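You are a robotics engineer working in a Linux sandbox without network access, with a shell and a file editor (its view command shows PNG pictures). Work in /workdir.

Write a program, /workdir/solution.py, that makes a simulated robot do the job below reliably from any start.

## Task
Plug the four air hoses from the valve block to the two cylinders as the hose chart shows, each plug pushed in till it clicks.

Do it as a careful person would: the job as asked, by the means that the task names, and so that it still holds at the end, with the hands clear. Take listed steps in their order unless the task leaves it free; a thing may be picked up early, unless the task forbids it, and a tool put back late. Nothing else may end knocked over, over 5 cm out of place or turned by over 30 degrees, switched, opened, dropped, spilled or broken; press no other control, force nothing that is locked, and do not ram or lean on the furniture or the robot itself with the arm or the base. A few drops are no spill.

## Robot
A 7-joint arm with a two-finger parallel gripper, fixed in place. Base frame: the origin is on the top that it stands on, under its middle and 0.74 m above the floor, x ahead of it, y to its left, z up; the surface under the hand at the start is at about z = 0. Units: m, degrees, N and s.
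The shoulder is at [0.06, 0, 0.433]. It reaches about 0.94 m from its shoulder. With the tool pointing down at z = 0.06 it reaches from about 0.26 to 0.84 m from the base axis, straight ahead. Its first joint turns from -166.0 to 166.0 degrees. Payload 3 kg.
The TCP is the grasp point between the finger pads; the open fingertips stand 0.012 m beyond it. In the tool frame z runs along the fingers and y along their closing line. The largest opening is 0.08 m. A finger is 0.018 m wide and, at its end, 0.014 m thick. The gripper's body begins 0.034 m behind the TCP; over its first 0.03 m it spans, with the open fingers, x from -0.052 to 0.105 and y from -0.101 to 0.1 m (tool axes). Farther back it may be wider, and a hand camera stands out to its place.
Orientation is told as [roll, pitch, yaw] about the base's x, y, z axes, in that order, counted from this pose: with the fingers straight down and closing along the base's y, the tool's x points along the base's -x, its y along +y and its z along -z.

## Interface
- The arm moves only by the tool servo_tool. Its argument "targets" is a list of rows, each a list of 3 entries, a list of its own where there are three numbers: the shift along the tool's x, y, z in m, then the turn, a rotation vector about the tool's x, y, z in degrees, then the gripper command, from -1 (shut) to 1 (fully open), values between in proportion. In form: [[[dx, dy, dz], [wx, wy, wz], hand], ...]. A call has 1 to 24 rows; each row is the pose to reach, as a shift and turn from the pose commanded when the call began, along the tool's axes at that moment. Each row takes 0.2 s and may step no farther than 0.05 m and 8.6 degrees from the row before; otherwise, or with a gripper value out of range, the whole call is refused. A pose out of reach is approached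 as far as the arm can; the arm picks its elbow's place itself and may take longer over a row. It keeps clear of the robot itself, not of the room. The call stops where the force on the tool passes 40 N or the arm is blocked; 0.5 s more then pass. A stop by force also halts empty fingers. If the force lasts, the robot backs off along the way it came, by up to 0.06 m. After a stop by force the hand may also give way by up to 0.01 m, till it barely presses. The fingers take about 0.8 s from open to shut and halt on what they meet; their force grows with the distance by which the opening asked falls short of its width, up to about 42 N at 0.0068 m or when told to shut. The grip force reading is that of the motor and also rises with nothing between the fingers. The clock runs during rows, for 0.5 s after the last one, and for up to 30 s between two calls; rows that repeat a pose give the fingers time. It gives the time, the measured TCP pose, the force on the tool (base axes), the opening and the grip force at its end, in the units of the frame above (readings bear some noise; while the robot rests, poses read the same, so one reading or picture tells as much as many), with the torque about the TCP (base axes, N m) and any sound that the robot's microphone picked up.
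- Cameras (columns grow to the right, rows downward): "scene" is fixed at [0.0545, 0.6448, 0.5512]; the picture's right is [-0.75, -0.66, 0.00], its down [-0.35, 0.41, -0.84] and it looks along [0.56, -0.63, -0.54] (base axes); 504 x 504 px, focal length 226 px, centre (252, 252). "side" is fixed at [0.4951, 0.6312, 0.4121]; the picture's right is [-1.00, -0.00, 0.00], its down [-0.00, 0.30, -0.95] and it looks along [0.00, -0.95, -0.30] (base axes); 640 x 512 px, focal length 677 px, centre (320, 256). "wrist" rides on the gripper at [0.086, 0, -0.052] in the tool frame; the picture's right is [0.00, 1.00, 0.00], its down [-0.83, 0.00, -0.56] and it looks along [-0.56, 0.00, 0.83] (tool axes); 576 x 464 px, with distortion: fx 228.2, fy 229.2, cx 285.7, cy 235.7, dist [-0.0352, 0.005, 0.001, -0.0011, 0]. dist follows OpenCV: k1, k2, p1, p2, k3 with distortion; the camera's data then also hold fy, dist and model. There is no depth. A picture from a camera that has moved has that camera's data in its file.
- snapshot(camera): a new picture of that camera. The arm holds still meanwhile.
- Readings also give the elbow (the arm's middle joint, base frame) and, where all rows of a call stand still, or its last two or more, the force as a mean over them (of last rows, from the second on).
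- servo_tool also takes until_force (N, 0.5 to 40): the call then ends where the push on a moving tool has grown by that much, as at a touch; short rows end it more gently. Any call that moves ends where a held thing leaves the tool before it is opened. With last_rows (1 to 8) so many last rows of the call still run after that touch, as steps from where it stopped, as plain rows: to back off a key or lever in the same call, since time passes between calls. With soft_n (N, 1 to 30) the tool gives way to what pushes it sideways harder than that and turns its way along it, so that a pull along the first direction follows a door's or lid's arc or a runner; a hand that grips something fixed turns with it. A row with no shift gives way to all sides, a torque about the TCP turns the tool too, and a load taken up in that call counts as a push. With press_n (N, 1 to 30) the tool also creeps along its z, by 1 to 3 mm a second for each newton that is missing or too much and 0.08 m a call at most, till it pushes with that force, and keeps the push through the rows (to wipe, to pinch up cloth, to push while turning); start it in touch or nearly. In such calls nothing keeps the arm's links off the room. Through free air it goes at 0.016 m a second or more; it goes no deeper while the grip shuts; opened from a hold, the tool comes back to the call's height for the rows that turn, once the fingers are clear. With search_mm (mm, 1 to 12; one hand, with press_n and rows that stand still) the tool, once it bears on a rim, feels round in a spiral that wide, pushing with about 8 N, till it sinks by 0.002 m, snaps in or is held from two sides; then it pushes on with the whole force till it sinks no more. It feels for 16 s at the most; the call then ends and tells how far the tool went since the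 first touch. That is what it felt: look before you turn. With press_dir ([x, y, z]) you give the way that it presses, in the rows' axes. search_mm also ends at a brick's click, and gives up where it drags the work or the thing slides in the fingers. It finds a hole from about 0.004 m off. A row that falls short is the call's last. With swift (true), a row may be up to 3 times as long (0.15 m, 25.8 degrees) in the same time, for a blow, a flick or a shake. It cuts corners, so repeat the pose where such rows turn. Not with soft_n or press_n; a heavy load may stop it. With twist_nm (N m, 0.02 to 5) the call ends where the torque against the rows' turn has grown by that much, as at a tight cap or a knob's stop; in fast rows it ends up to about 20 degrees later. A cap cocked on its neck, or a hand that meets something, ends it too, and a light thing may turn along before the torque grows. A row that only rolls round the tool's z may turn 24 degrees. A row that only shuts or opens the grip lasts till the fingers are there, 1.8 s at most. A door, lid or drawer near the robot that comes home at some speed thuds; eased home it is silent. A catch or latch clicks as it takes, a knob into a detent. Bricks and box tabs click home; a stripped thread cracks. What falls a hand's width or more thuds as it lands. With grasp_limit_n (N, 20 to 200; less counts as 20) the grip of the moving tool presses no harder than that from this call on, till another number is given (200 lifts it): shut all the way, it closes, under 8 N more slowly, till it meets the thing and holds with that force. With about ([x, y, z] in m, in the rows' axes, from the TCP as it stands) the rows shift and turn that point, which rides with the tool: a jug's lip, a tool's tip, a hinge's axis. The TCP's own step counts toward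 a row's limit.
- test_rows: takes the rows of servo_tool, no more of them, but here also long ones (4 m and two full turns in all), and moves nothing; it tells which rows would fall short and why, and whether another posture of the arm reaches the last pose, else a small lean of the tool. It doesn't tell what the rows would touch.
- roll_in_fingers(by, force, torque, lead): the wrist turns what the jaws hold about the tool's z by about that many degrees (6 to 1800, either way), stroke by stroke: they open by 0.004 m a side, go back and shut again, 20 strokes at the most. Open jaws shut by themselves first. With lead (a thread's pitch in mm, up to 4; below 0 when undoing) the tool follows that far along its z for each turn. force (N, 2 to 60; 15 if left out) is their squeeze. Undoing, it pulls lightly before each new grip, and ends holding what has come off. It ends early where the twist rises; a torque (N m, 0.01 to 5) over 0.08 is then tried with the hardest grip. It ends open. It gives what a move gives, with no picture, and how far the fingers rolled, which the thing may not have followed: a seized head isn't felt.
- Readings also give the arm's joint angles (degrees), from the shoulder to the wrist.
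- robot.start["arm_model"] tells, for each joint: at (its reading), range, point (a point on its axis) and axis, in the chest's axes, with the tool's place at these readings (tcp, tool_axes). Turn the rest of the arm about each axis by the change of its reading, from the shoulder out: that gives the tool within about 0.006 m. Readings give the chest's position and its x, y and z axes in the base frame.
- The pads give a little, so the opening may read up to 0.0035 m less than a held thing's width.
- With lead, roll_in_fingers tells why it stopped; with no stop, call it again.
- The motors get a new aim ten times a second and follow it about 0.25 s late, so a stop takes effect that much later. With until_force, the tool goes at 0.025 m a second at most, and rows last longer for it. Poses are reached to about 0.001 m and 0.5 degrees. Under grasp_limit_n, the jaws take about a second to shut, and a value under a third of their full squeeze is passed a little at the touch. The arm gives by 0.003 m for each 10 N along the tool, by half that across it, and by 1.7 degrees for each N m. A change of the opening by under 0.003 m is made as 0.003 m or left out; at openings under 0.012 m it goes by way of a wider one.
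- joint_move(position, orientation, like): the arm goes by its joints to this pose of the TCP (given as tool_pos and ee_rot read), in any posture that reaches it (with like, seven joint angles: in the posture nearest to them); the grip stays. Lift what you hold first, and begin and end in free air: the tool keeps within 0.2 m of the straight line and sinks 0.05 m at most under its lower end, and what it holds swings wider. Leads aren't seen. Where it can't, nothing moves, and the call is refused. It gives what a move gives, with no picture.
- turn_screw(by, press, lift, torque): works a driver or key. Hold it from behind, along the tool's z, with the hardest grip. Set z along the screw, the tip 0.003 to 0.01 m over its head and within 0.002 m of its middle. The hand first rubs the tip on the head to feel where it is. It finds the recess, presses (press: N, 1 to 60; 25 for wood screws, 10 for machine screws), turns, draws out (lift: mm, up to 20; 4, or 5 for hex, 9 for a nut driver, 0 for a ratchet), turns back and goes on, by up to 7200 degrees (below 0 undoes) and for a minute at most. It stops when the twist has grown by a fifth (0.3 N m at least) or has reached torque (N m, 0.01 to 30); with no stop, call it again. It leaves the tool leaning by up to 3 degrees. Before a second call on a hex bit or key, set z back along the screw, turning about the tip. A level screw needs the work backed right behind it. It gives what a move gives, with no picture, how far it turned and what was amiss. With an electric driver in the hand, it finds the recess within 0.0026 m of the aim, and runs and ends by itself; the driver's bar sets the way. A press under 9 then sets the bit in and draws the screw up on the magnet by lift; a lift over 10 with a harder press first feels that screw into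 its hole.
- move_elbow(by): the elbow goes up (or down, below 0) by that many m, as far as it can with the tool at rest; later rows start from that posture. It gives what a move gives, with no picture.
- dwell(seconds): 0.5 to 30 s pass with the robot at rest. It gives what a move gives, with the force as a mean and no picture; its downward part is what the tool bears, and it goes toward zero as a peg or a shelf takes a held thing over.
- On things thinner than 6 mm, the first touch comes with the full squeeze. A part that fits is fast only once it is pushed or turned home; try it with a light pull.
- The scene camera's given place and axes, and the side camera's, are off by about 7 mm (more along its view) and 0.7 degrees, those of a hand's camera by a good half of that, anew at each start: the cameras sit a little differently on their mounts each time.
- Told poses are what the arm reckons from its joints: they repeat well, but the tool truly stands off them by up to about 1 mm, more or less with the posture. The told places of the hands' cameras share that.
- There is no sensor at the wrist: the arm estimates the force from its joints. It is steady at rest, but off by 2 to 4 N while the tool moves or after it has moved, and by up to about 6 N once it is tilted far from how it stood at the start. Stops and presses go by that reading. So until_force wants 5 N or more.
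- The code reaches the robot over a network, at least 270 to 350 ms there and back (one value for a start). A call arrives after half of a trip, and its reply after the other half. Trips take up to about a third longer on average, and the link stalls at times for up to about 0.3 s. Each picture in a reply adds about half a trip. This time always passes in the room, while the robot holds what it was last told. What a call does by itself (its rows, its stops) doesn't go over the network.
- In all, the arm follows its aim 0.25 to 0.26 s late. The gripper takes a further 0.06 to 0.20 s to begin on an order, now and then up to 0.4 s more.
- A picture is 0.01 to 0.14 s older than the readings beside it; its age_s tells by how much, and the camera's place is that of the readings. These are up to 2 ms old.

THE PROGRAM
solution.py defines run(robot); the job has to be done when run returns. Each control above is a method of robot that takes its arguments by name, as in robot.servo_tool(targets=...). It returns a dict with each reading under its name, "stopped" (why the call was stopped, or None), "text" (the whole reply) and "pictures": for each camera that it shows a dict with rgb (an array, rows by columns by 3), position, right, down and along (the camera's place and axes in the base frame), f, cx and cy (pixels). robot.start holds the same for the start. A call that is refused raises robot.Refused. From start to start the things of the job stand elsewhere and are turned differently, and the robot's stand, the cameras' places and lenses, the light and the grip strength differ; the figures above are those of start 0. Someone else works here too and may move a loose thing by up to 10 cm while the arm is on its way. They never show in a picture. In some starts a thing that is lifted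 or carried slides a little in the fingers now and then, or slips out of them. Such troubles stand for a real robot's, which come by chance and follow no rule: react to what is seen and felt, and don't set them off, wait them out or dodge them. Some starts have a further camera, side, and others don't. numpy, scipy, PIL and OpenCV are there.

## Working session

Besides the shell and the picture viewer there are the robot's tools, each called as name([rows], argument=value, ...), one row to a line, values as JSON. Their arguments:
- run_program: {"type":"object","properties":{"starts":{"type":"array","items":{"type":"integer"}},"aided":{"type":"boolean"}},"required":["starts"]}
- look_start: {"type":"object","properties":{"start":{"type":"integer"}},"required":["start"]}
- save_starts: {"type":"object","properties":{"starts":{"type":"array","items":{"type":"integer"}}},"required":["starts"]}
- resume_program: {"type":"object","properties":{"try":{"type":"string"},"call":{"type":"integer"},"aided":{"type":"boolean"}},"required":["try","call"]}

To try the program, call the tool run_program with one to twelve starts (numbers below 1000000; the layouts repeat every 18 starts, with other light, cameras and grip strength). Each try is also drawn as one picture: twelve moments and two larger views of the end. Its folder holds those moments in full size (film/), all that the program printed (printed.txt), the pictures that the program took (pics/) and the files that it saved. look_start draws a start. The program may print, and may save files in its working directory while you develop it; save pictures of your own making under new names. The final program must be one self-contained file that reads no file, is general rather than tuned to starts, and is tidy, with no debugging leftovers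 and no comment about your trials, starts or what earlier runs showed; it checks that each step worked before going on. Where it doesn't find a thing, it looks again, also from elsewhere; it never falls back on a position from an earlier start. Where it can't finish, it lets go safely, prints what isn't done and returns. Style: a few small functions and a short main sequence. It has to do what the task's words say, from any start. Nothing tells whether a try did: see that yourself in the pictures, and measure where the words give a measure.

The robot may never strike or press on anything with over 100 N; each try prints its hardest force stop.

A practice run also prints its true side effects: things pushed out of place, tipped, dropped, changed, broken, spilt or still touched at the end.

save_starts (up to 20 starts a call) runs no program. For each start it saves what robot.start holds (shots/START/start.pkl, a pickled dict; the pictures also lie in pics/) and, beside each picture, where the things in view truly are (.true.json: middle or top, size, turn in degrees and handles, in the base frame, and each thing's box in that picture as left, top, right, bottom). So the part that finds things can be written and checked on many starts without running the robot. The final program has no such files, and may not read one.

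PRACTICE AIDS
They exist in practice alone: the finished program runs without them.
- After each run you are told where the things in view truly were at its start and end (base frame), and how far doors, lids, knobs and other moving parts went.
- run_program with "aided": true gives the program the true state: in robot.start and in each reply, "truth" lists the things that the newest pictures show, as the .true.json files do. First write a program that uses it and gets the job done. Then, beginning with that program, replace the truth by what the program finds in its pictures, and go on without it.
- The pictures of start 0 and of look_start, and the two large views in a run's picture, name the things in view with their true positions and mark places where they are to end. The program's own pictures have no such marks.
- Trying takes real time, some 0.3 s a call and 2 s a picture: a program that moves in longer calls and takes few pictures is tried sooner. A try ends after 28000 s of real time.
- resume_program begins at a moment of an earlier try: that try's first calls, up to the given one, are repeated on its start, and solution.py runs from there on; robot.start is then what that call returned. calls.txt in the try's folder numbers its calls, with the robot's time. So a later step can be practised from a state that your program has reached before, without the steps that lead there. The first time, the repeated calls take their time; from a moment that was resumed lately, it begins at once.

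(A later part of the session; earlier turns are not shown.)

```bash
cd /workdir && cat src/c_rail.py src/d_plugs.py
```

```text
# ---------------------------------------------------------------- the rail, the camera's mount and the chart

def rail_marks():
    """Places on and around the rail, with the colour map that they should show and its weight."""
    def both_sides(xs, ys, z):
        return np.array([(x, side * y, z) for x, y, side in product(xs, ys, (-1, 1))])
    return [("steel", 0.375, both_sides((-0.01, -0.04), (0.123, 0.141, 0.1985, 0.2165), BLOCK_TOP)),
            ("black", 0.25, both_sides((-0.021, -0.04), (0.016, 0.028, 0.06, 0.072), SOLENOID_TOP)),
            ("black", 0.125, both_sides((-0.02, -0.04), (0.265, 0.29, 0.315), 0.03)),
            ("wood", 0.25, both_sides((0.03, 0.06, -0.125), (0.04, 0.13, 0.21, 0.3), 0.0))]


def search_rail(view, cell=0.006, span=0.9):
    """The best pose of the rail out of all places and turns on the bench, and its match (0 to 1)."""
    steps = np.arange(-span, span, cell)
    floor = vector(view.place[0] + steps[:, None], view.place[1] + steps, 0)
    pad, size = int(0.36 / cell), len(steps)
    layers = [(np.pad(view.sample([name], floor + marks[0, 2] * UP)[0], pad) * weight / len(marks), marks)
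              for name, weight, marks in rail_marks()]
    best = (None, -1)
    for facing in np.arange(0, 360, 1.5):
        total = np.zeros((size, size), np.float32)
        for layer, marks in layers:
            for row, column, _ in np.int32(np.round(marks @ Frame(0, facing).axes / cell)) + pad:
                total += layer[row:row + size, column:column + size]
        if total.max() > best[1]:
            best = (Frame(floor.reshape(-1, 3)[total.argmax()], facing), total.max())
    return best


def facing_the_hoses(view, rail):
    """The rail looks much the same from behind: its front is where the hoses lie."""
    def hose_share(frame):
        area = frame.outer(vector(np.arange(0.01, 0.28, 0.002)[:, None], np.arange(-0.3, 0.3, 0.002), 0.003))
        wood, *hoses = view.sample(["wood", "red", "blue", "green"], area)
        return np.sum(sum(hoses) * (cv2.blur(wood, (15, 15)) > 0.5))
    return max(rail, rail.moved(-0.055, 0, 180), key=hose_share)


def calibrate(views):
    """The correction of the camera's mount that makes the rays to the same specks meet."""
    sift, matcher, pairs = cv2.SIFT_create(contrastThreshold=0.015), cv2.BFMatcher(), []
    found = [sift.detectAndCompute(cv2.cvtColor(view.rgb, cv2.COLOR_RGB2GRAY),
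                                   cv2.erode(view.free, np.ones((15, 15)))) for view in views]
    for i, j in combinations([k for k, (specks, _) in enumerate(found) if len(specks) > 10], 2):
        good = [a for a, b in matcher.knnMatch(found[i][1], found[j][1], k=2) if a.distance < 0.75 * b.distance]
        if len(good) > 3:
            pairs.append((views[i], views[i].rays([found[i][0][match.queryIdx].pt for match in good]),
                          views[j], views[j].rays([found[j][0][match.trainIdx].pt for match in good])))

    def misses(mount):
        for view in views:
            view.remount(mount)
        parts = [mount / 0.01]
        for first, a, second, b in pairs:
            a, b, base = a @ first.axes, b @ second.axes, unit(second.place - first.place)
            spread = np.linalg.norm(np.cross([a, b], base), axis=(0, 2)) + 1e-6
            parts.append(first.lens[0, 0] * (np.cross(a, b) @ base) / spread)
        return np.concatenate(parts)

    mount = np.zeros(6)
    for pixels in (3, 1, 0.5):
        mount = least_squares(misses, mount, loss="cauchy", f_scale=pixels, x_scale=0.01).x
    for view in views:
        view.remount(mount)
    return mount


def socket_match(views, moves):
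    """How well dark holes in brass rings show at the sockets, for each move (x, y, turn) of the rail."""
    circle = toward(90, np.arange(0, 360, 45))
    rings = np.concatenate([radius * circle for radius in (0.001, 0.002, 0.0035, 0.0045, 0.0062, 0.0075, 0.011)])
    weights = np.repeat([[0, 0, -1, 0, 1, 1, -1], [-1, -1, 0, 1, 1, 0, 0]], len(circle), axis=1) / 16
    scores = []
    for view, y in product(views, SOCKET_Y):
        if abs(view.place[1] - y) < 0.2:
            holes = vector(moves[:, 0], moves[:, 1], SOCKET_Z) + y * toward(90 + moves[:, 2])
            scores.append(np.einsum("mpk,mk->p", view.sample(["brass", "bright"], holes[:, None] + rings), weights))
    return np.mean(scores, axis=0)


def fit_sockets(views):
    """The move (x, y, turn) that sets the rail's frame exactly on its sockets, and how well they match."""
    steps = np.arange(-0.021, 0.0211, 0.0015)
    moves = np.array(list(product(steps, steps, np.arange(-4, 4.1, 0.4))))
    return climb(lambda rows: socket_match(views, rows), moves[socket_match(views, moves).argmax()],
                 (0.001, 0.001, 0.25))


def read_chart(view):
    """The sockets' colours from left to right, from the chart's row of eight dots; None if unclear."""
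    on_card = cv2.blur(view.maps["steel"], (21, 21)) > 0.4
    dots = [(colour, spot[::-1]) for colour in COLOURS
            for spot in peaks(cv2.GaussianBlur(view.maps[colour], (0, 0), 2) * on_card, 6, 8, 0.12)]
    if len(dots) < 8:
        return None
    rays = view.rays([pixel for _, pixel in dots])
    for first, second in combinations(rays, 2):
        in_line = np.flatnonzero(abs(rays @ unit(np.cross(first, second))) < 0.012)
        row = [dots[k][0] for k in sorted(in_line, key=lambda k: rays[k, 0])]
        if len(row) == 8 and set(row[2:6]) == set(row[:2] + row[6:]) == set(COLOURS):
            return row
    return None


# ---------------------------------------------------------------- plugs and hoses

CELL = 0.002
BENCH = vector(np.arange(-0.09, 0.42, CELL)[:, None], np.arange(-0.5, 0.5, CELL), 0)


def cells(points):
    """The row and column of the bench's grid that lie under the points."""
    index = np.int32(np.round((points[..., :2] - BENCH[0, 0, :2]) / CELL))
    return tuple(np.clip(index[..., k], 0, BENCH.shape[k] - 1) for k in (0, 1))


@dataclass(eq=False)
class Plug:
    colour: str
    pose: np.ndarray  # the middle of the sleeve, then the nipple's heading and pitch
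    match: float = 0.0
    socket: int = None  # where it belongs
    home: bool = False

    def at(self, along, across=0.0):
        return plug_points(self.pose, along, across)


def plug_points(poses, along, across=0.0):
    """Places along and beside the axes of plugs."""
    along, across = (np.asarray(a, float)[..., None] for a in np.broadcast_arrays(along, across))
    poses = poses[..., None, :] if along.ndim > 1 else poses
    return poses[..., :3] + along * toward(poses[..., 3], poses[..., 4]) + across * toward(poses[..., 3] + 90)


def plug_marks(colour):
    """Spots on and beside a plug (along, across, toward the camera) with weights for its colour and for black."""
    def ring(alongs, radius, angles):
        return [(a, radius * np.sin(t), radius * np.cos(t)) for a, t in product(alongs, np.radians(angles))]
    sleeve, front = (-0.008, -0.004, 0, 0.004, 0.008), float(colour != "yellow")  # brass looks yellow too
    parts = [(ring(sleeve, 0.008, (-50, 50)), 0.6, 0.0),
             (ring(sleeve, 0.0105, (-90, 90)), -0.6, 0.0),
             (ring((-0.0095,), 0.008, (-25, 0, 25)), 0.15, -0.15),
             (ring((-0.0145,), 0.0055, (-35, 0, 35)), -0.15, 0.15),
             (ring((0.0095,), 0.008, (-25, 0, 25)), 0.15, 0.0),
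             (ring((0.0145,), 0.008, (-25, 0, 25)), -0.15 * front, -0.05),
             (ring((-0.018, -0.023), 0.0075, (-90, 90)), -0.15, 0.0),
             (ring((-0.022, -0.026, -0.03), 0.003, (0,)), 0.2, -0.05),
             (ring((0.037, 0.042, 0.047), 0.002, (0,)), -0.2, 0.0)]
    marks = np.array([(*spot, own / len(spots), black / len(spots)) for spots, own, black in parts for spot in spots])
    return marks[:, :3], marks[:, 3:].T


def plug_match(views, colour, poses):
    """How well a plug of the colour shows at each pose, in the mean over the views (about 1 at best)."""
    spots, weights = plug_marks(colour)
    axis, scores = toward(poses[:, 3], poses[:, 4]), []
    for view in views:
        facing = unit(square_to(axis, view.place - poses[:, :3]))
        points = poses[:, None, :3] + spots @ np.stack([axis, np.cross(axis, facing), facing], axis=1)
        scores.append(np.einsum("mpk,mk->p", view.sample([colour, "black"], points), weights))
    return np.mean(scores, axis=0)


def views_of(views, point):
    """The views that show the point and what is round it, the steepest first."""
    around = point + 0.016 * toward(np.arange(0, 360, 45))[None]
    clear = [view for view in views if view.sample(["seen"], around).mean() > 0.85]
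    return sorted(clear, key=lambda view: -unit(view.place - point)[2])


def fit_plug(views, colour, spot):
    """The plug that best matches the views, somewhere on the line of sight to a spot on the bench."""
    views = views_of(views, spot)
    if not views:
        return Plug(colour, np.append(spot, [0, 0]))

    def score(poses):
        sunk = np.maximum(SLEEVE_RADIUS + 0.012 * abs(np.sin(np.radians(poses[:, 4]))) - poses[:, 2], 0)
        tilted = abs(poses[:, 4]) * (poses[:, 2] < 0.03)
        return plug_match(views, colour, poses) - 2 * poses[:, 2] - 30 * sunk - tilted / 400

    stereo, sight = len(views) > 1, (views[0].place - spot) / (views[0].place - spot)[2]
    starts = np.array([(*spot + (z - spot[2]) * sight, heading, pitch)
                       for z in np.arange(SLEEVE_RADIUS, 0.08 if stereo else 0.01, 0.008)
                       for heading, pitch in product(range(0, 360, 15), (0, -35, 35) if z > 0.02 else (0,))])
    starts = np.concatenate([np.column_stack([plug_points(starts, along), starts[:, 3:]])
                             for along in (-0.01, -0.005, 0, 0.005)])
    scores = score(starts)
    first = starts[scores.argmax()]
    reverse = starts[np.argmax(scores - 9 * (toward(starts[:, 3]) @ toward(first[3]) > 0))]
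    pose, _ = max((climb(score, start, (0.002, 0.002, 0.002 * stereo, 6, 8 * stereo)) for start in (first, reverse)),
                  key=lambda fit: fit[1])
    return Plug(colour, pose, plug_match(views, colour, pose[None])[0])


def bench_maps(views, z):
    """The colour maps on the bench's grid, each cell from the view that sees it most steeply."""
    names = COLOURS + ("wood", "seen")
    layers = np.array([view.sample(names, BENCH + z * UP) for view in views])
    steepness = np.array([unit(view.place - BENCH)[..., 2] for view in views]) * (layers[:, -1] > 0.99)
    return dict(zip(names, np.take_along_axis(layers, steepness.argmax(axis=0)[None, None], axis=0)[0]))


def find_plugs(views, colour, layer):
    """Up to two plugs of the colour, from the thick spots in its map of the bench."""
    thick = cv2.GaussianBlur(layer, (0, 0), 2.2) - cv2.GaussianBlur(layer, (0, 0), 7)
    in_front = np.where(BENCH[..., 0] > 0, 1, 0.5)
    fits = [fit_plug(views, colour, BENCH[row, column] + SLEEVE_RADIUS * UP)
            for row, column in peaks(thick * in_front, 7, 7, 0.15)]
    found = []
    for plug in sorted(fits, key=lambda fit: -fit.match):
        if plug.match > 0.45 and all(length(plug.at(0) - other.at(0)) > 0.02 for other in found):
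            found.append(plug)
    return found[:2]


def trace(own, others, start, end=None):
    """The places along a hose, from start to end or else to the farthest place that its colour leads to."""
    price = (1 + (1 - own) * (30 - 25 * others)).ravel()
    index = np.arange(own.size).reshape(own.shape)
    links = [(index[1:], index[:-1], 1), (index[:, 1:], index[:, :-1], 1),
             (index[1:, 1:], index[:-1, :-1], 1.41), (index[1:, :-1], index[:-1, 1:], 1.41)]
    a, b, step = (np.concatenate([np.broadcast_to(link[k], link[0].shape).ravel() for link in links]) for k in range(3))
    graph = coo_matrix((step * (price[a] + price[b]) * CELL / 2, (a, b)), shape=(own.size,) * 2)
    cost, before = dijkstra(graph, directed=False, indices=index[cells(start)], return_predecessors=True)
    path = [np.argmax(cost * (cost < 1.6) * (own.ravel() > 0.6)) if end is None else index[cells(end)]]
    while before[path[-1]] >= 0:
        path.append(before[path[-1]])
    return BENCH.reshape(-1, 3)[path[::-1]]
```

```bash
cd /workdir && cat src/e_scene.py src/f_plan.py
```

```text
@dataclass(eq=False)
class Hose:
    ends: list        # its two plugs, the left one first; a plug that isn't seen has no match
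    line: np.ndarray  # its way from the left plug to the right one
    under: set        # the colours of the hoses that cross over it

    def other(self, plug):
        return self.ends[plug is self.ends[0]]


def seated_pose(socket):
    return np.array([SEATED_X, SOCKET_Y[socket], SOCKET_Z, INWARD, 0])


def find_hose(views, maps, colour, sockets, clicked):
    """The hose of a colour, with a socket for each plug so that it makes a plain loop; None if it isn't seen."""
    own = maps[colour] * (BENCH[..., 0] > 0.002)
    others = np.max([maps[name] for name in COLOURS if name != colour], axis=0)
    ends = [Plug(colour, seated_pose(socket), 1.0, socket, True) for socket in sockets if socket in clicked]
    if len(ends) < 2:
        ends += [plug for plug in find_plugs(views, colour, maps[colour])
                 if all(length(plug.at(0) - end.at(0)) > 0.015 for end in ends)][:2 - len(ends)]
    if np.sum(own > 0.6) < 30:
        return None
    while len(ends) < 2:
        thickest = BENCH.reshape(-1, 3)[cv2.blur(own, (5, 5)).argmax()]
        line = trace(own, others, ends[0].at(-0.02) if ends else thickest)
        ends.append(Plug(colour, np.array([*line[-1], heading_of(line[-1] - line[-8:][0]), 0])))
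    if not ends[0].home:
        ends.sort(key=lambda plug: plug.pose[1])
    elif ends[0].socket != sockets[0]:
        ends.reverse()
    for plug, socket, side in zip(ends, sockets, (90, -90)):
        plug.socket, plug.pose[3] = socket, nearest_turn(plug.pose[3], INWARD + side)
    line = trace(own, others, ends[0].at(-0.02), ends[1].at(-0.02))
    hidden = own[cells(line)] < 0.35
    return Hose(ends, line, {name for name in COLOURS if np.sum(hidden & (maps[name][cells(line)] > 0.6)) > 1})


def distance_to(mask):
    return cv2.distanceTransform(np.uint8(~mask), cv2.DIST_L2, 5) * CELL


def room_round(colour, maps, plugs):
    """For each cell of the bench, how far it is from the hoses and plugs of the other colours."""
    def stroke(image, plug, back, front, width, value):
        rows, columns = cells(plug.at([back, front]))
        cv2.line(image, *zip(columns.tolist(), rows.tolist()), value, int(width / CELL))

    masks = {name: np.uint8(maps[name] > 0.5) for name in COLOURS}
    for plug in plugs:
        stroke(masks["yellow"], plug, 0.012, 0.028, 0.026, 0)  # its brass
    clutter = np.max([masks[name] for name in COLOURS if name != colour], axis=0)
    for plug in plugs:
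        if plug.colour != colour and plug.match:
            stroke(clutter, plug, -0.008, 0.012, 0.014, 1)
            stroke(clutter, plug, 0.012, 0.031, 0.006, 1)
    return distance_to((clutter > 0) & (BENCH[..., 0] > 0.002))


class Scene:
    """The hoses as they lie, and the free room on the bench."""

    def __init__(self, views, wiring, clicked):
        maps = bench_maps(views, 0.006)
        hoses = {colour: find_hose(views, maps, colour, [k for k in range(8) if wiring[k] == colour], clicked)
                 for colour in COLOURS}
        self.hoses = {colour: hose for colour, hose in hoses.items() if hose}
        self.plugs = [plug for hose in self.hoses.values() for plug in hose.ends]
        self.room = {colour: room_round(colour, maps, self.plugs) for colour in self.hoses}
        bench = cv2.blur(sum(maps[name] for name in COLOURS + ("wood",)), (11, 11)) > 0.35
        self.from_edge = distance_to(~bench & (BENCH[..., 0] > 0.1))
        self.clicked = set(clicked)


# ---------------------------------------------------------------- ways to take hold

@dataclass(frozen=True)
class Grasp:
    kind: str          # by the sleeve's "sides", by the plug's "ends", or by the "hose" behind it
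    turn: float        # the hand's heading less the plug's
    lean: float
    along: float       # the TCP lies this far ahead of the sleeve's middle,
    above: float       # this far above it
    back: float        # and this far back against the hand's heading
    opening: float
    widths: tuple      # between which the jaws stop on a good hold
    squeeze: float

    def hand(self, plugs):
        """The hand's poses for plugs at these poses."""
        heading = plugs[..., 3] + self.turn
        place = plug_points(plugs, self.along) + self.above * UP - self.back * toward(heading)
        lean = np.clip(self.lean + plugs[..., 4] * np.cos(np.radians(self.turn)), 0, 35)
        return np.concatenate([place, heading[..., None], lean[..., None]], axis=-1)

    def footprint(self, plugs):
        """The places on the bench that have to be free of other things."""
        if self.kind == "ends":
            return plug_points(plugs, np.arange(-0.03, 0.036, 0.005))
        half = self.opening / 2 + 0.012
        along, across = np.meshgrid([-0.008, 0, 0.008], np.linspace(-half, half, 11))
        return plug_points(plugs, self.along + along.ravel(), across.ravel())


FORWARD = Grasp("sides", 0, 15, -0.002, 0.0072, 0, 0.026, (0.0145, 0.0195), 200)
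BY_ENDS = Grasp("ends", 90, 30, 0.0035, 0.0143, 0.0083, 0.046, (0.026, 0.034), 20)
BY_HOSE = Grasp("hose", 0, 5, 0, 0.0098, 0, 0.02, (0.002, 0.009), 20)
PLUG_GRASPS = ([replace(FORWARD, turn=turn) for turn in (0, 180, -180, 360, -360)]
               + [replace(BY_ENDS, turn=turn) for turn in (90, -90, 270, -270)])


def hand_outline(opening):
    """Points on the hand's low edges, in the tool's axes."""
    half, sides = opening / 2, (-1, 1)
    fingers = [(x, side * (half + y), z) for x, side in product((-0.009, 0.009), sides)
               for y, z in ((0, 0.012), (0.014, 0.012), (0.018, -0.005), (0.026, -0.02))]
    body = [(side * x, y, z) for side, y in product(sides, np.linspace(-0.1, 0.1, 11))
            for x, z in ((0.02, -0.034), (0.032, -0.055))]
    boxes = [(x, y, z) for y in (-0.02, 0, 0.02) for x, z in ((-0.052, -0.042), (0.066, -0.048), (0.09, -0.031))]
    return np.array(fingers + body + boxes)


def obstacles(sockets):
    """Boxes (middle x, middle y, half depth, half width, top): the rail, what is behind it, the seated plugs."""
    return np.array([(-0.0345, 0, 0.0375, 0.35, 0.015), (-0.03, 0, 0.031, 0.325, BLOCK_TOP),
                     (-0.032, 0, 0.018, 0.08, SOLENOID_TOP), (-0.585, 0, 0.5, 0.5, 0.3)]
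                    + [(0.025, SOCKET_Y[socket], 0.025, 0.009, SOCKET_Z + 0.009) for socket in sockets])


def clearance(hands, opening, sockets):
    """How far the hand stays from the rail and the seated plugs."""
    points = np.float32(hands[..., None, :3] + hand_outline(opening) @ hand_axes(hands))
    x, y, z = np.moveaxis(points, -1, 0)
    return np.min([np.maximum(np.maximum(abs(x - mid_x) - depth, abs(y - mid_y) - width), z - top).min(axis=-1)
                   for mid_x, mid_y, depth, width, top in obstacles(sockets)], axis=0)


def from_loop(points, hose):
    """How far the points lie outside the loop that the hose makes once it is plugged in."""
    left, right = (SOCKET_Y[plug.socket] for plug in hose.ends)
    return np.hypot(np.maximum(points[..., 0] - 0.125, 0), points[..., 1] - (left + right) / 2) - (right - left) / 2


def dragged(other, places):
    """Where a hose's other plug ends up when one plug is taken to the places."""
    away = (other.at(0) - places) * [1, 1, 0]
    return other.at(0) - unit(away) * np.maximum(length(away) - HOSE_SPAN, 0)[..., None]


# ---------------------------------------------------------------- choosing the next step

@dataclass
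class Step:
    cost: float
    plug: Plug
    grasp: Grasp
    held: np.ndarray         # the pose of what the fingers close on: the plug, or a place on its hose
    goal: np.ndarray = None  # where that is to be laid down; None to plug it in


class Planner:
    """Rates what can be done in a scene. A cost of 1 is about as bad as one more step; NO rules a thing out."""
    NO = 100.0
    PLACES = np.array(list(product(np.arange(0.09, 0.28, 0.015), np.arange(-0.3, 0.31, 0.025), [SLEEVE_RADIUS])))

    def __init__(self, arm, scene, failures):
        self.arm, self.scene, self.failures = arm, scene, failures

    def hold_cost(self, colour, grasp, poses, sockets):
        """For the hand to get at things of the colour at the poses, with plugs seated in the sockets."""
        hands = grasp.hand(poses)
        strain, gap = self.arm.strain(hands), clearance(hands, grasp.opening, sockets)
        room = self.scene.room[colour][cells(grasp.footprint(poses))]
        return (self.NO * ((strain > 1) | (gap < 0.003)) + 0.6 * strain ** 2 + 0.3 * ramp(gap, 0.01, 0.003)
                + 3 * (room.min(axis=-1) < 0.001) + 3 * (room < 0.001).mean(axis=-1))

    def take_cost(self, plug, grasp, sockets):
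        if not plug.match or grasp.kind == "ends" and abs(plug.pose[4]) > 20:
            return self.NO
        return (self.hold_cost(plug.colour, grasp, plug.pose, sockets) + 0.3 * (grasp.kind == "ends")
                + self.failures[plug.socket, grasp.kind])

    def seated_with(self, hose):
        return self.scene.clicked | {plug.socket for plug in hose.ends}

    def ready(self, plug):
        """Can it be taken just as it lies and plugged in, even after the hose's other plug?"""
        sockets = self.seated_with(self.scene.hoses[plug.colour]) - {plug.socket}
        return abs(plug.pose[4]) < 20 and self.take_cost(plug, FORWARD, sockets) < 1.9

    def stuck(self, plug, sockets):
        return min(self.take_cost(plug, grasp, sockets) for grasp in PLUG_GRASPS) > 2.9

    def covered_by(self, hose, poses, socket):
        """Would the hose's loop lie over plugs at the poses, or fence them off from their socket?"""
        outside = from_loop(plug_points(poses, [-0.025, 0, 0.02]), hose)
        far_off = from_loop(seated_pose(socket), hose) > 0.05
        return outside.min(axis=-1) < 0.025 if far_off else abs(outside).min(axis=-1) < 0.025

    def in_the_way(self, hose):
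        """The other hoses' plugs that couldn't be taken any more with this hose plugged in."""
        return [plug for plug in self.scene.plugs if not plug.home and plug not in hose.ends
                and (self.covered_by(hose, plug.pose, plug.socket)
                     or self.stuck(plug, self.seated_with(hose)) and not self.stuck(plug, self.scene.clicked))]

    def resting_places(self, plug, first):
        """Poses where the plug could be laid, and their costs, if the hose first is to be plugged in next."""
        scene, hose = self.scene, self.scene.hoses[plug.colour]
        other, side = hose.other(plug), 1 if plug is hose.ends[0] else -1
        poses = np.array([(*place, INWARD + side * turn, 0) for place in self.PLACES for turn in range(30, 151, 15)])
        trailing = dragged(other, poses[:, :3])
        chord, pull = (poses[:, :3] - trailing) * [1, 1, 0], length(trailing - other.at(0))
        bent = abs(nearest_turn(poses[:, 3] - heading_of(chord), 0))
        cost = 1.5 * length(poses[:, :3] - plug.at(0)) + self.NO * (length(poses[:, :3] - plug.at(0)) < 0.025)
        cost += 4 * ramp(scene.from_edge[cells(plug_points(poses, [-0.04, 0, 0.03]))].min(axis=1), 0.05, 0.0) ** 2
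        if other.home:
            cost += self.NO * (length(chord) > HOSE_SPAN - 0.04) + 6 * np.maximum(0.3 - length(chord), 0)
            cost += abs(poses[:, 3] - INWARD - side * 75) / 150
        else:
            cost += 6 * (HOSE_SPAN - length(chord)) + bent / 60 + pull
            if self.stuck(other, scene.clicked):
                strain = self.arm.strain(BY_ENDS.hand(np.column_stack([trailing, poses[:, 3:] * 0 + [90, 0]])))
                cost += 2 * ramp(pull, 0.08, 0.02) + 2 * np.minimum(strain, 1)
        for near in scene.hoses.values():
            if near is not hose and not all(end.home for end in near.ends):
                cost += (5 if near is first else 0.2) * self.covered_by(near, poses, plug.socket)
                for end in near.ends:
                    along = np.clip(np.sum((end.at(0) - trailing) * unit(chord), axis=1), 0, length(chord))
                    cost += 0.5 * ramp(length((trailing + along[:, None] * unit(chord) - end.at(0))[:, :2]), 0.04, 0.02)
            elif near is not hose:
                cost += 2 * self.covered_by(near, poses, plug.socket)
        poses, cost = poses[cost < self.NO], cost[cost < self.NO]
        cost += self.hold_cost(plug.colour, FORWARD, poses, range(8))
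        cost += ramp(scene.room[plug.colour][cells(FORWARD.footprint(poses))].min(axis=1), 0.012, 0)
        best = np.argsort(cost)[:400]
        return poses[best], cost[best]

    def holds(self, plug):
        """The ways to take hold of a plug or of its hose: (cost, grasp, the held thing's pose, the plug's lead)."""
        hose, clicked = self.scene.hoses[plug.colour], self.scene.clicked
        found = [(self.take_cost(plug, grasp, clicked), grasp, plug.pose, 0) for grasp in PLUG_GRASPS]
        line = hose.line if plug is hose.ends[0] else hose.line[::-1]
        for k, turn in product(range(8, min(len(line) - 30, 80), 4), (0, 180, -180, 360, -360)):
            grasp, lead = replace(BY_HOSE, turn=turn), 0.02 + 1.1 * CELL * k
            heading = nearest_turn(heading_of(line[k - 5] - line[k + 5]), plug.pose[3])
            pose = np.array([*line[k, :2], 0.003, heading, 0])
            cost = self.hold_cost(plug.colour, grasp, pose, clicked) + self.failures[plug.socket, "hose"]
            found.append((cost + 1.5 + 8 * lead, grasp, pose, lead))
        return sorted(found, key=lambda hold: hold[0])[:6]

    def shift(self, plug, first):
        """The best way to move the plug to where it is ready."""
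        poses, costs = self.resting_places(plug, first)
        steps = []
        for cost, grasp, held, lead in self.holds(plug):
            goals = np.column_stack([plug_points(poses, -lead), poses[:, 3:]])
            goals[:, 2] = held[2] if lead else SLEEVE_RADIUS
            total = cost + costs + self.hold_cost(plug.colour, grasp, goals, self.scene.clicked) / 3
            steps.append(Step(total.min(), plug, grasp, held, goals[total.argmin()]))
        return min(steps, key=lambda step: step.cost)

    def fetch(self, plug, first):
        """Like shift, but a plug that can't be taken may also be towed out by the hose's other plug."""
        steps, other = [self.shift(plug, first)], self.scene.hoses[plug.colour].other(plug)
        if self.stuck(plug, self.scene.clicked) and not other.home:
            steps.append(self.shift(other, first))
        return min(steps, key=lambda step: step.cost)

    def next_step(self):
        """Finishes a begun hose, else turns to the one on top that needs the least clearing; None if all fails."""
        def chores(hose):
            begun = any(plug.home for plug in hose.ends)
            awkward = [plug for plug in hose.ends if not plug.home and not self.ready(plug)]
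            to_shift = ([] if begun else self.in_the_way(hose)) + sorted(
                awkward, key=lambda plug: not self.stuck(plug, self.scene.clicked))
            on_top = sum(colour in loose for colour in hose.under)
            tried = sum(self.failures[plug.socket, "any"] for plug in hose.ends)
            return len(to_shift) + 1.6 * on_top + 0.5 * tried - 4 * begun + 4 * hose.line[:, 0].mean(), to_shift, hose

        loose = {colour: hose for colour, hose in self.scene.hoses.items() if not all(end.home for end in hose.ends)}
        for _, to_shift, hose in sorted(map(chores, loose.values()), key=lambda chore: chore[0]):
            for plug in to_shift:
                step = self.fetch(plug, hose)
                if step.cost < self.NO / 4:
                    return step
            ready = [plug for plug in hose.ends if not plug.home and self.ready(plug)]
            if ready:
                plug = max(ready, key=lambda plug: length(hose.other(plug).at(0) - seated_pose(plug.socket)[:3]))
                return Step(0, plug, FORWARD, plug.pose)
        return None
```

```bash
cd /workdir && cat src/g_act.py dv.py sv.py t9.py t8.py build.py
```

```text
# ---------------------------------------------------------------- handling a plug

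CARRY_Z = 0.078


def look_closely(arm, step):
    """Where the thing to be held truly lies, seen from two sides; None if it is no longer there."""
    colour, hand = step.plug.colour, step.grasp.hand(step.held)
    over = shifted(hand, *(0.1 * UP - (0.09 - 0.0012 * hand[4]) * toward(hand[3])))
    views = [arm.look_from(shifted(over, *(side * toward(step.held[3] + 90)))) for side in (0.035, -0.035)]
    if step.grasp.kind == "hose":
        return fit_hose(views, colour, step.held)
    plug = fit_plug(views, colour, step.held[:3])
    plug.pose[3] = nearest_turn(plug.pose[3], step.held[3])
    same = length(plug.at(0) - step.held[:3]) < 0.015 and abs(plug.pose[3] - step.held[3]) < 20
    return plug.pose if plug.match > 0.45 and same else None


def fit_hose(views, colour, pose):
    """The piece of hose near the pose; None if there is none."""
    def score(moves):
        poses = np.column_stack([plug_points(pose, 0, moves[:, 0]) + moves[:, 1:2] * UP, pose[3:] + moves[:, 2:]])
        points = plug_points(poses, *(a.ravel() for a in np.meshgrid([-0.008, 0, 0.008], [-0.005, -0.002, 0.002, 0.005])))
        return np.mean([view.sample([colour], points)[0] @ np.repeat([-1, 1, 1, -1], 3) / 6 for view in views], axis=0)

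    moves = np.array(list(product(np.arange(-0.02, 0.02, 0.001), np.arange(0, 0.03, 0.002), (-15, 0, 15), [0])))
    move, match = climb(score, moves[np.argmax(score(moves) - 5 * abs(moves[:, 0]))], (0.001, 0.001, 5, 0))
    z = pose[2] + (move[1] if move[1] > 0.002 else 0)
    return np.array([*plug_points(pose, 0, move[0])[:2], z, pose[3] + move[2], 0]) if match > 0.4 else None


def holding(arm, grasp):
    return grasp.widths[0] < arm.width < grasp.widths[1]


def lower(arm, pose):
    """Comes down on the pose from above; False if something is in the way."""
    arm.follow(shifted(pose, z=0.02), hold=1)
    arm.resync()
    return arm.follow(pose, step=0.005, until_force=10) or arm.tcp[2] < pose[2] + 0.003


def let_go(arm, opening):
    arm.grip(opening)
    arm.follow(shifted(arm.aim, z=0.06), step=0.02)


def take(arm, grasp, held):
    """Closes the fingers on the thing at the pose held; False, with the hand clear again, if they miss."""
    hand = grasp.hand(held)
    arm.opening = grasp.opening
    arm.travel(shifted(hand, z=0.08), height=0)
    if lower(arm, hand):
        arm.grip(0, grasp_limit_n=grasp.squeeze)
        if holding(arm, grasp):
            return True
    let_go(arm, grasp.opening)
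    return False


def carry(arm, grasp, *stations):
    """Lifts what is held and takes it through the stations; False if it is lost or caught."""
    height = max(stations[0][2], arm.aim[2] + 0.01)
    return (arm.follow(shifted(arm.aim, z=height - arm.aim[2]), step=0.02)
            and arm.follow(*stations, step=0.025) and holding(arm, grasp))


def lay_down(arm, grasp, goal):
    hand = grasp.hand(goal)
    height = 0.045 if grasp.kind == "hose" else CARRY_Z
    arrived = carry(arm, grasp, shifted(hand, z=height - hand[2]))
    if arrived:
        lower(arm, shifted(hand, z=0.001))
    let_go(arm, grasp.opening)
    return arrived


def way_round(start, socket, hose_start, clicked):
    """Stations to the front of a socket, outside the loops in between so that the hose doesn't hook them."""
    front = np.array([0.08, SOCKET_Y[socket], CARRY_Z, INWARD, FORWARD.lean])
    low, high = sorted((start[1], front[1]))
    between = [SOCKET_Y[other] for other in clicked if low - 0.02 < SOCKET_Y[other] < high + 0.02]
    stations = []
    for share in (0.25, 0.5, 0.75, 1.0):
        station = start + share * (front - start)
        station[0], station[2] = 0.27 if between else max(station[0], 0.13), CARRY_Z
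        if hose_start is not None:
            station[0] = min(station[0], max(np.sqrt(max(0.34 ** 2 - (station[1] - hose_start) ** 2, 0)), start[0]))
        stations.append(station)
    return stations + [front]


def push_home(arm, front):
    """Feels for the socket from the pose front and pushes till the plug clicks."""
    for rise in (0, 0.007, -0.007):
        arm.follow(shifted(front, x=0.008, z=rise), hold=1)
        arm.resync()
        arm.follow(shifted(front, z=rise), step=0.005)
        arm.follow(arm.aim, hold=2, press_n=30, search_mm=8, press_dir=(arm.aim_axes @ toward(INWARD)).tolist())
        if "snap" in str(arm.reply.get("heard")):
            return True
    arm.follow(shifted(front, x=0.03))
    return False


def plug_in(arm, held, socket, hose_start, clicked):
    """Takes the plug in the fingers to its socket and clicks it home; False, with the hand empty, if that fails."""
    front = np.array([0.0365, SOCKET_Y[socket], SOCKET_Z + arm.tcp[2] - held[2], INWARD, FORWARD.lean])
    if carry(arm, FORWARD, *way_round(arm.aim, socket, hose_start, clicked)):
        arm.follow(shifted(front, x=0.02))
        arm.look()
        if push_home(arm, front):
            let_go(arm, FORWARD.opening)
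            return True
    if holding(arm, FORWARD):
        lay_down(arm, FORWARD, held)
    else:
        let_go(arm, FORWARD.opening)
    return False


# ---------------------------------------------------------------- the job

LOOKOUTS = [(0.45, 0, 0.46, 180, 25), (0.4, -0.25, 0.46, 150, 25), (0.4, 0.25, 0.46, 210, 25), (0.4, 0, 0.55, 300, 30)]
SURVEY = [(0.19, -0.14, 0.25, INWARD, 18), (0.24, 0.03, 0.25, INWARD, 18), (0.19, 0.2, 0.25, INWARD, 18)]


def find_rail(arm):
    """Sets the arm's frame on the rail's sockets and calibrates the camera's mount."""
    for lookout in LOOKOUTS:
        arm.adopt(Frame(arm.frame.inner(np.zeros(3)), -arm.frame.facing))
        view = arm.look_from(lookout)
        rail, match = search_rail(view)
        if match < 0.7:
            continue
        arm.adopt(facing_the_hoses(view, rail))
        arm.adopt(search_rail(arm.look_from((0.2, 0, 0.33, INWARD, 30)))[0])
        close = [arm.look_from((0.14, y, 0.12, INWARD, 62)) for y in (-0.15, 0, 0.15)]
        turned = [arm.look_from((0.17, y, 0.2, INWARD + turn, 30)) for y, turn in ((0.1, -60), (0, 0), (-0.1, 60))]
        arm.mount = calibrate(close + turned)
        move, match = fit_sockets(close)
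        if match > 0.15:
            arm.adopt(Frame(vector(*move[:2], 0), move[2]))
            return
    raise Trouble("the sockets weren't found")


def find_wiring(arm):
    for x, y, z in ((0.2, 0, 0.3), (0.1, 0, 0.22), (0.12, 0.15, 0.25), (0.12, -0.12, 0.25), (0.3, 0, 0.35)):
        wiring = read_chart(arm.look_from((x, y, z, INWARD, 72)))
        if wiring:
            return wiring
    raise Trouble("the hose chart couldn't be read")


def survey(arm):
    return [arm.look_from(pose) for pose in SURVEY[::1 if arm.tcp[1] < 0 else -1]]


def carry_out(arm, step, scene):
    """Does one step; False if it didn't work."""
    held = look_closely(arm, step)
    if held is None or not take(arm, step.grasp, held):
        return False
    if step.goal is not None:
        return lay_down(arm, step.grasp, step.goal)
    other = scene.hoses[step.plug.colour].other(step.plug)
    return plug_in(arm, held, step.plug.socket, other.pose[1] if other.home else None,
                   scene.clicked - {other.socket})


def plug_hoses(arm, wiring, clicked):
    failures = Counter()
    for _ in range(40):
        scene = Scene(survey(arm), wiring, clicked)
        if len(clicked) == len(wiring):
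            return
        step = Planner(arm, scene, failures).next_step()
        if step is None:
            raise Trouble("no plug can be taken")
        if not carry_out(arm, step, scene):
            failures.update([(step.plug.socket, step.grasp.kind), (step.plug.socket, "any")])
        elif step.goal is None:
            clicked.add(step.plug.socket)
    raise Trouble("too many steps")


def run(robot):
    arm, clicked = Arm(robot), set()
    try:
        find_rail(arm)
        plug_hoses(arm, find_wiring(arm), clicked)
    except Trouble as trouble:
        print("Not done:", trouble)
from sv import *
import pickle
P=prog
cal=pickle.load(open('/workdir/cal.pkl','rb'))
BASE=P.Frame(np.zeros(3),0.)
def rail(s): return P.Frame(cal[s][1],cal[s][2])
def mkview(p,frame,mount,opening=0.08):
    if isinstance(p,str): p=loadpic(p)
    tool=(Rc(p).T@CAM).T;tcp=p['position']-np.array([0.0863,0,-0.0515])@tool
    return P.View(p,frame,mount,frame.inner(tcp),tool@frame.axes.T,opening)
def views(s,ks=None,frame=None): return [mkview(p,frame or rail(s),cal[s][0]) for k,p in enumerate(pics(s)) if ks is None or k in ks]
def rgbat(v,X): return cv2.remap(v.rgb*v.free[...,None],v.project(X),None,cv2.INTER_CUBIC)
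def true_plugs(T,frame):
    o=[]
    for t in T:
        if t['name'].endswith('hose plug'):
            col=t['name'].split()[0];hs=[h for h in T if h['name']==col+' air hose']
            c=np.array(t['centre'])
            if not hs: continue
            e=min((np.array(k) for k in hs[0]['corners']),key=lambda k:np.linalg.norm(k-c));d=P.unit(c-e)
            d2=d@frame.axes.T
            o.append((col,np.array([*frame.inner(c-0.007*d),P.heading_of(d2),np.degrees(np.arcsin(d2[2]))])))
    return o
def mm(p): return '[%6.1f %6.1f %5.1f %4.0f %3.0f]'%(*(p[:3]*1000),p[3],p[4])
RGB={'red':(255,60,60),'yellow':(255,255,0),'blue':(80,140,255),'green':(0,255,0)}
def topview(V):
    X=P.BENCH+0.006*P.UP
    L=np.array([rgbat(v,X) for v in V]);st=np.array([P.unit(v.place-P.BENCH)[...,2]*(v.sample(['seen'],X)[0]>0.99) for v in V])
    return np.take_along_axis(L,st.argmax(0)[None,...,None],0)[0]
def px(p,k=1.5): return tuple(int(round(a)) for a in (((p[1]-P.BENCH[0,0,1])/P.CELL+0.5)*k-0.5,((p[0]-P.BENCH[0,0,0])/P.CELL+0.5)*k-0.5))
def draw(V,scene,step,text=''):
    im=cv2.resize(topview(V),None,fx=1.5,fy=1.5,interpolation=cv2.INTER_CUBIC)
    for c,h in scene.hoses.items():
        for p in h.line[::6]: cv2.circle(im,px(p),0,(255,255,255),-1)
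        for p in h.ends: cv2.arrowedLine(im,px(p.at(0)),px(p.at(0.035)),(255,255,255) if p.match else (255,0,255),1,tipLength=0.3)
    if step:
        for pose,col in ((step.held,(0,255,255)),(step.goal,(255,0,255))):
            if pose is None: continue
            h=step.grasp.hand(pose);A=P.hand_axes(h)
            cv2.line(im,px(h[:3]-0.1*A[1]-0.034*A[2]),px(h[:3]+0.1*A[1]-0.034*A[2]),col,1);cv2.line(im,px(h[:3]),px(h[:3]+0.07*A[0]),col,1)
            if pose is step.goal: cv2.arrowedLine(im,px(pose),px(P.plug_points(pose,0.035)),RGB[step.plug.colour],2,tipLength=0.3)
        text+=' %s%d %s %d %s c%.1f'%(step.plug.colour[0],step.plug.socket,step.grasp.kind,step.grasp.turn,'IN' if step.goal is None else 'move',step.cost)
    text+=' '+' '.join(c[0]+'<'+''.join(k[0] for k in h.under) for c,h in scene.hoses.items() if h.under)
    cv2.putText(im,text,(60,345),0,0.6,(255,255,255),2)
    return im[20:352,55:695]
WIRING=['red','blue','red','yellow','blue','green','yellow','green']
def fakearm(frame):
    a=P.Arm.__new__(P.Arm);a.frame=frame;return a
from dev import *
import prog, re
RUNS={int(d.split('start')[1]):d for d in glob.glob('runs/008_*')+glob.glob('runs/009_*')}
def pics(s): return [loadpic(f) for f in sorted(glob.glob(RUNS[s]+'/pics/*wrist.png'))]
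def truth(s):
    T={}
    for f in glob.glob(f'shots/{s}/pics/*.true.json'):
        j=json.load(open(f))
        for t in (j if isinstance(j,list) else j.get('things',j)): T[(t['name'],tuple(t.get('centre',t.get('top',()))))]=t
    return list(T.values())
from dv import *
import time,collections
ims=[]
for s in sorted(RUNS):
    V=views(s,(2,8,9));t=time.time();sc=P.Scene(V,WIRING,set());t1=time.time()
    pl=P.Planner(fakearm(rail(s)),sc,collections.Counter());st=pl.next_step()
    print(s,'%.1f %.1f'%(t1-t,time.time()-t1),' '.join(p.colour[0]+('R' if pl.ready(p) else 'S' if pl.stuck(p,()) else 'm') for p in sc.plugs))
    ims.append(draw(V,sc,st,str(s)))
sheet(ims[:9],3,'v/a.png');sheet(ims[9:],3,'v/b.png')
from dv import *
import time,sys
for s in sorted(RUNS):
    V=views(s,(2,8,9));t=time.time();M=P.bench_maps(V,0.006);F={c:P.find_plugs(V,c,M[c]) for c in P.COLOURS};t=time.time()-t
    T=true_plugs(truth(s),rail(s));o=[]
    for c in P.COLOURS:
        if len(F[c])<2: o.append('MISSING '+c)
        for p in F[c]:
            tt=[q for k,q in T if k==c and P.length(q[:3]-p.pose[:3])<0.05]
            if not tt: o.append('%s? %.2f %s'%(c[0],p.match,mm(p.pose)));continue
            e=p.pose-tt[0];e[3]=P.nearest_turn(e[3],0);al=e[:3]@P.toward(p.pose[3]);ac=e[:3]@P.toward(p.pose[3]+90)
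            o.append('%s %.2f %.0f,%.0f,%.0f,%.0f,%.0f'%(c[0],p.match,al*1e3,ac*1e3,e[2]*1e3,e[3],e[4]))
    print(s,'%.1fs'%t,' | '.join(o))
import glob,sys
src=''.join(open(f).read() for f in sorted(glob.glob('/workdir/src/*.py')))
open('/workdir/prog.py','w').write(src)
if len(sys.argv)>1: open('/workdir/solution.py','w').write(src+''.join('\n\n'+open(f).read() for f in sys.argv[1:] if f!='-'))
```

```bash
cd /workdir && cat dev.py && cat exp.py | head -80 && ls runs && ls runs/010* | head -30 && cat shots/0/pics/000_scene.true.json | head -c 3000
```

```text
import pickle, json, numpy as np, cv2, glob, os
def load(i): return pickle.load(open(f'/workdir/shots/{i}/start.pkl','rb'))
def loadpic(path):
    p=json.load(open(path[:-4]+'.json'))
    for k in ('position','right','down','along'): p[k]=np.array(p[k])
    p['rgb']=cv2.imread(path)[:,:,::-1].copy()
    return p
def KD(p):
    return np.array([[p['f'],0,p['cx']],[0,p.get('fy',p['f']),p['cy']],[0,0,1.]]), np.array(p.get('dist',[0,0,0,0,0]),float)
def Rc(p): return np.array([p['right'],p['down'],p['along']],float)
def rays(p,uv):
    K,D=KD(p)
    n=cv2.undistortPoints(np.array(uv,float).reshape(-1,1,2),K,D).reshape(-1,2)
    d=np.c_[n,np.ones(len(n))]@Rc(p)
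    return d/np.linalg.norm(d,axis=1)[:,None]
def onz(p,uv,z=0):
    d=rays(p,uv); t=(z-p['position'][2])/d[:,2]
    return p['position']+d*t[:,None]
def proj(p,X):
    K,D=KD(p)
    c=(np.array(X,float).reshape(-1,3)-p['position'])@Rc(p).T
    return cv2.projectPoints(c,np.zeros(3),np.zeros(3),K,D)[0].reshape(-1,2)
def tri(ps,uvs):
    A=np.zeros((3,3));b=np.zeros(3)
    for p,uv in zip(ps,uvs):
        d=rays(p,[uv])[0];M=np.eye(3)-np.outer(d,d);A+=M;b+=M@p['position']
    return np.linalg.solve(A,b)
def sheet(ims,cols,path,scale=1):
    ims=[cv2.resize(np.ascontiguousarray(i),None,fx=scale,fy=scale,interpolation=cv2.INTER_CUBIC if scale>1 else cv2.INTER_AREA) for i in ims]
    h=max(i.shape[0] for i in ims);w=max(i.shape[1] for i in ims)
    rows=(len(ims)+cols-1)//cols
    o=np.zeros((rows*h,cols*w,3),np.uint8)
    for k,i in enumerate(ims):
        if i.ndim==2: i=np.dstack([i]*3)
        o[k//cols*h:k//cols*h+i.shape[0],k%cols*w:k%cols*w+i.shape[1]]=i
    cv2.imwrite(path,o[:,:,::-1])
CAM=np.array([[0,1,0],[-0.8267,0,-0.5626],[-0.5626,0,0.8267]])
def view(p,opening=0.08,mount=np.zeros(6)):
    import prog
    if isinstance(p,str): p=loadpic(p)
    tool=Rc(p).T@CAM;tcp=p['position']-tool@[0.0863,0,-0.0515]
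    return prog.View(p,tcp,tool,opening,mount)
def drawrail(v,r,im):
    for name,w,m in __import__('prog').rail_marks():
        for x,y in v.project(r.to_base(*np.array(m).T)): cv2.circle(im,(int(round(x)),int(round(y))),1,{'steel':(0,255,255),'black':(255,0,255),'wood':(255,255,255)}[name],-1)
import numpy as np, time
from scipy.spatial.transform import Rotation as Rot
R0=np.diag([-1.,1,-1]);Z=np.array([0,0,1.])
def pose(r): return np.array(r['tool_pos'],float), Rot.from_euler('xyz',r['ee_rot'],degrees=True).as_matrix()@R0
def hv(h): return np.array([np.cos(np.radians(h)),np.sin(np.radians(h)),0])
def hd(v): return np.degrees(np.arctan2(v[1],v[0]))
def frame(h,lean):
    l=np.radians(lean);d=hv(h)
    x=np.cos(l)*d+np.sin(l)*Z;z=np.sin(l)*d-np.cos(l)*Z
    return np.c_[x,np.cross(z,x),z]
def G(w): return float(np.clip(w/0.04-1,-1,1))
class A:
    def __init__(s,robot,C,h,heading=None):
        s.robot=robot;s.r=robot.start;s.g=G(s.r['width']) if s.r['grip_force']<10 else -1
        s.C=np.array(C);s.n=hv(h);s.u=hv(h+90);s.F=np.array([s.u,s.n,Z]);s.hin=h+180
        s.h=hd(pose(s.r)[1][:,0])%360 if heading is None else heading
        s.sync()
    def W(s,u,n,z): return s.C+np.array([u,n,z])@s.F
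    def L(s,p): return np.round((np.array(p)-s.C)@s.F.T*1000,1)
    def log(s,tag=''):
        r=s.r;print(tag,r['time'],s.L(r['tool_pos']),r['ee_rot'],'F',np.round(s.F@r['wrist_force'],1),'w',r['width'],r['grip_force'],'q',[round(a) for a in r['joint angles']],r['stopped'] or '',{k:v for k,v in r.items() if k not in ('time','tool_pos','ee_rot','wrist_force','torque','width','grip_force','joint angles','elbow','chest position','chest axes','text','stopped','pictures','truth') and 'joints allow' not in k and k not in ('stops so far','mean force')} or '')
    def sync(s): s.cp,s.cR=pose(s.r)
    def go(s,p,h=None,lean=None,w=None,step=0.04,turn=7,hold=0,tag='',**kw):
        if w is not None: s.g=G(w)
        p0,Rr=s.cp,s.cR;l0=np.degrees(np.arcsin(Rr[2,0]));h0=hd(Rr[:,0]);h0=s.h+(h0-s.h+180)%360-180
        if h is None: h=s.h
        if lean is None: lean=s.lean
        p=np.array(p)
        n=max(1,int(np.ceil(max(np.linalg.norm(p-p0)/step,np.hypot(h-h0,lean-l0)/turn))))
        path=[(p0+(p-p0)*k/n,frame(h0+(h-h0)*k/n,l0+(lean-l0)*k/n)) for k in range(1,n+1)]
        path+=[path[-1]]*hold
        s.h=h;s.lean=lean
        while path:
            p0,Rr=s.cp,s.cR
            rows=[[list(Rr.T@(q-p0)),list(np.degrees(Rot.from_matrix(Rr.T@R).as_rotvec())),s.g] for q,R in path[:24]];s.cp,s.cR=path[:24][-1];path=path[24:]
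            s.r=s.robot.servo_tool(targets=rows,**kw)
            q,R=pose(s.r);s.log(tag+' e%s %.1f'%(np.round(s.F@(q-s.cp)*1000,1),np.degrees(Rot.from_matrix(R.T@s.cR).magnitude())))
            if s.r['stopped'] or 'press_n' in kw: s.sync();break
        return s.r
    def grip(s,w,**kw):
        s.g=G(w);s.r=s.robot.servo_tool(targets=[[[0,0,0],[0,0,0],s.g]]*2,**kw);s.log('grip')
    def p(s): return pose(s.r)[0]
    def snap(s,*cams):
        T={}
        for c in cams or ('wrist','side'):
            q=s.robot.snapshot(camera=c)
            for t in q.get('truth',[]): T[(t['name'],tuple(t['centre']))]=t
        s.T=list(T.values());return q
    def plugs(s,col):
        hs=[t for t in s.T if t['name']==col+' air hose'];o=[]
        for t in s.T:
            if t['name']==col+' hose plug':
                c=np.array(t['centre']);e=min((np.array(k) for k in hs[0]['corners']),key=lambda k:np.linalg.norm(k-c));d=(c-e)/np.linalg.norm(c-e)
                o.append((c-0.007*d,d));print('  plug',col,s.L(o[-1][0]),np.round(s.F@d,2),'tilt',t['tilt'],'yaw',t['yaw'])
        return sorted(o,key=lambda a:s.u@a[0])
    def near(s,h): # heading within the wrist range
        az=hd(s.p());return az+225+(h-az-225+180)%360-180
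    def pick(s,c,d,lean=20,w=0.03,**kw):
        h=hd(d);az=hd(c);h=az+225+(h-az-225+180)%360-180;d=hv(h)
        p=c-0.003*d;p[2]=0.0155
        s.go(p+0.10*Z,h,lean,w=w);s.snap('wrist')
        s.go(p+0.02*Z);s.go(p,step=0.01);s.grip(0,**kw);s.snap()
        s.go(p+0.09*Z,step=0.02);s.snap()
003_start0
004_start0
005_start0
006_start0
007_start1003
007_start5
007_start5004
007_start500500
007_start8
007_start8080
008_start1
008_start2
008_start3
008_start4
008_start5
008_start6
008_start7
008_start8
008_start9
009_start10
009_start11
009_start12
009_start13
009_start14
009_start15
009_start16
009_start17
009_start19
010_start0
calls.txt
film
film.png
pics
printed.txt
solution.py
{"time_s": 0.0, "things": [{"name": "blue air hose", "centre": [0.507, -0.298, 0.003], "corners": [[0.361, -0.16, 0.008], [0.669, -0.416, 0.008], [0.669, -0.416, 0.008], [0.361, -0.16, 0.008]], "top_z": 0.008, "box": [295, 220, 325, 257]}, {"name": "blue hose plug", "centre": [0.688, -0.429, 0.008], "size": [0.016, 0.018, 0.05], "yaw": -37.0, "tilt": 90, "foot_top_z": [0.0, 0.016]}, {"name": "blue hose plug", "centre": [0.347, -0.143, 0.008], "size": [0.016, 0.018, 0.05], "yaw": -61.0, "tilt": 90, "foot_top_z": [0.0, 0.016]}, {"name": "red air hose", "centre": [0.539, -0.138, 0.003], "corners": [[0.67, -0.29, 0.008], [0.67, -0.29, 0.008], [0.407, 0.014, 0.008], [0.407, 0.014, 0.008]], "top_z": 0.008, "box": [282, 227, 293, 271]}, {"name": "red hose plug", "centre": [0.685, -0.307, 0.008], "size": [0.016, 0.018, 0.05], "yaw": -53.0, "tilt": 90, "foot_top_z": [0.0, 0.016]}, {"name": "red hose plug", "centre": [0.392, 0.032, 0.008], "size": [0.016, 0.018, 0.05], "yaw": -58.0, "tilt": 90, "foot_top_z": [0.0, 0.016], "box": [291, 271, 297, 281]}, {"name": "green air hose", "centre": [0.423, -0.157,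 0.003], "corners": [[0.274, -0.023, 0.008], [0.567, -0.297, 0.008], [0.567, -0.297, 0.008], [0.274, -0.023, 0.008]], "top_z": 0.008, "box": [299, 232, 329, 282]}, {"name": "green hose plug", "centre": [0.582, -0.314, 0.008], "size": [0.016, 0.018, 0.05], "yaw": -64.0, "tilt": 90, "foot_top_z": [0.0, 0.016]}, {"name": "green hose plug", "centre": [0.256, -0.009, 0.008], "size": [0.016, 0.018, 0.05], "yaw": -36.0, "tilt": 90, "foot_top_z": [0.0, 0.016], "box": [328, 281, 337, 292]}, {"name": "yellow air hose", "centre": [0.44, -0.278, 0.003], "corners": [[0.281, -0.156, 0.008], [0.6, -0.401, 0.008], [0.6, -0.401, 0.008], [0.281, -0.156, 0.008]], "top_z": 0.008, "box": [304, 224, 343, 265]}, {"name": "yellow hose plug", "centre": [0.618, -0.415, 0.008], "size": [0.016, 0.018, 0.05], "yaw": -51.0, "tilt": 90, "foot_top_z": [0.0, 0.016]}, {"name": "yellow hose plug", "centre": [0.262, -0.142, 0.008], "size": [0.016, 0.018, 0.05], "yaw": -45.0, "tilt": 90, "foot_top_z": [0.0, 0.016], "box": [342, 265, 350, 273]}, {"name": "hose chart", "centre": [0.257, -0.529, 0.133], "size": [0.42, 0.193, 0.265], "yaw": 135.0, "tilt": 0, "foot_top_z": [0.0, 0.265], "box": [342, 172, 443, 260]}]}
```

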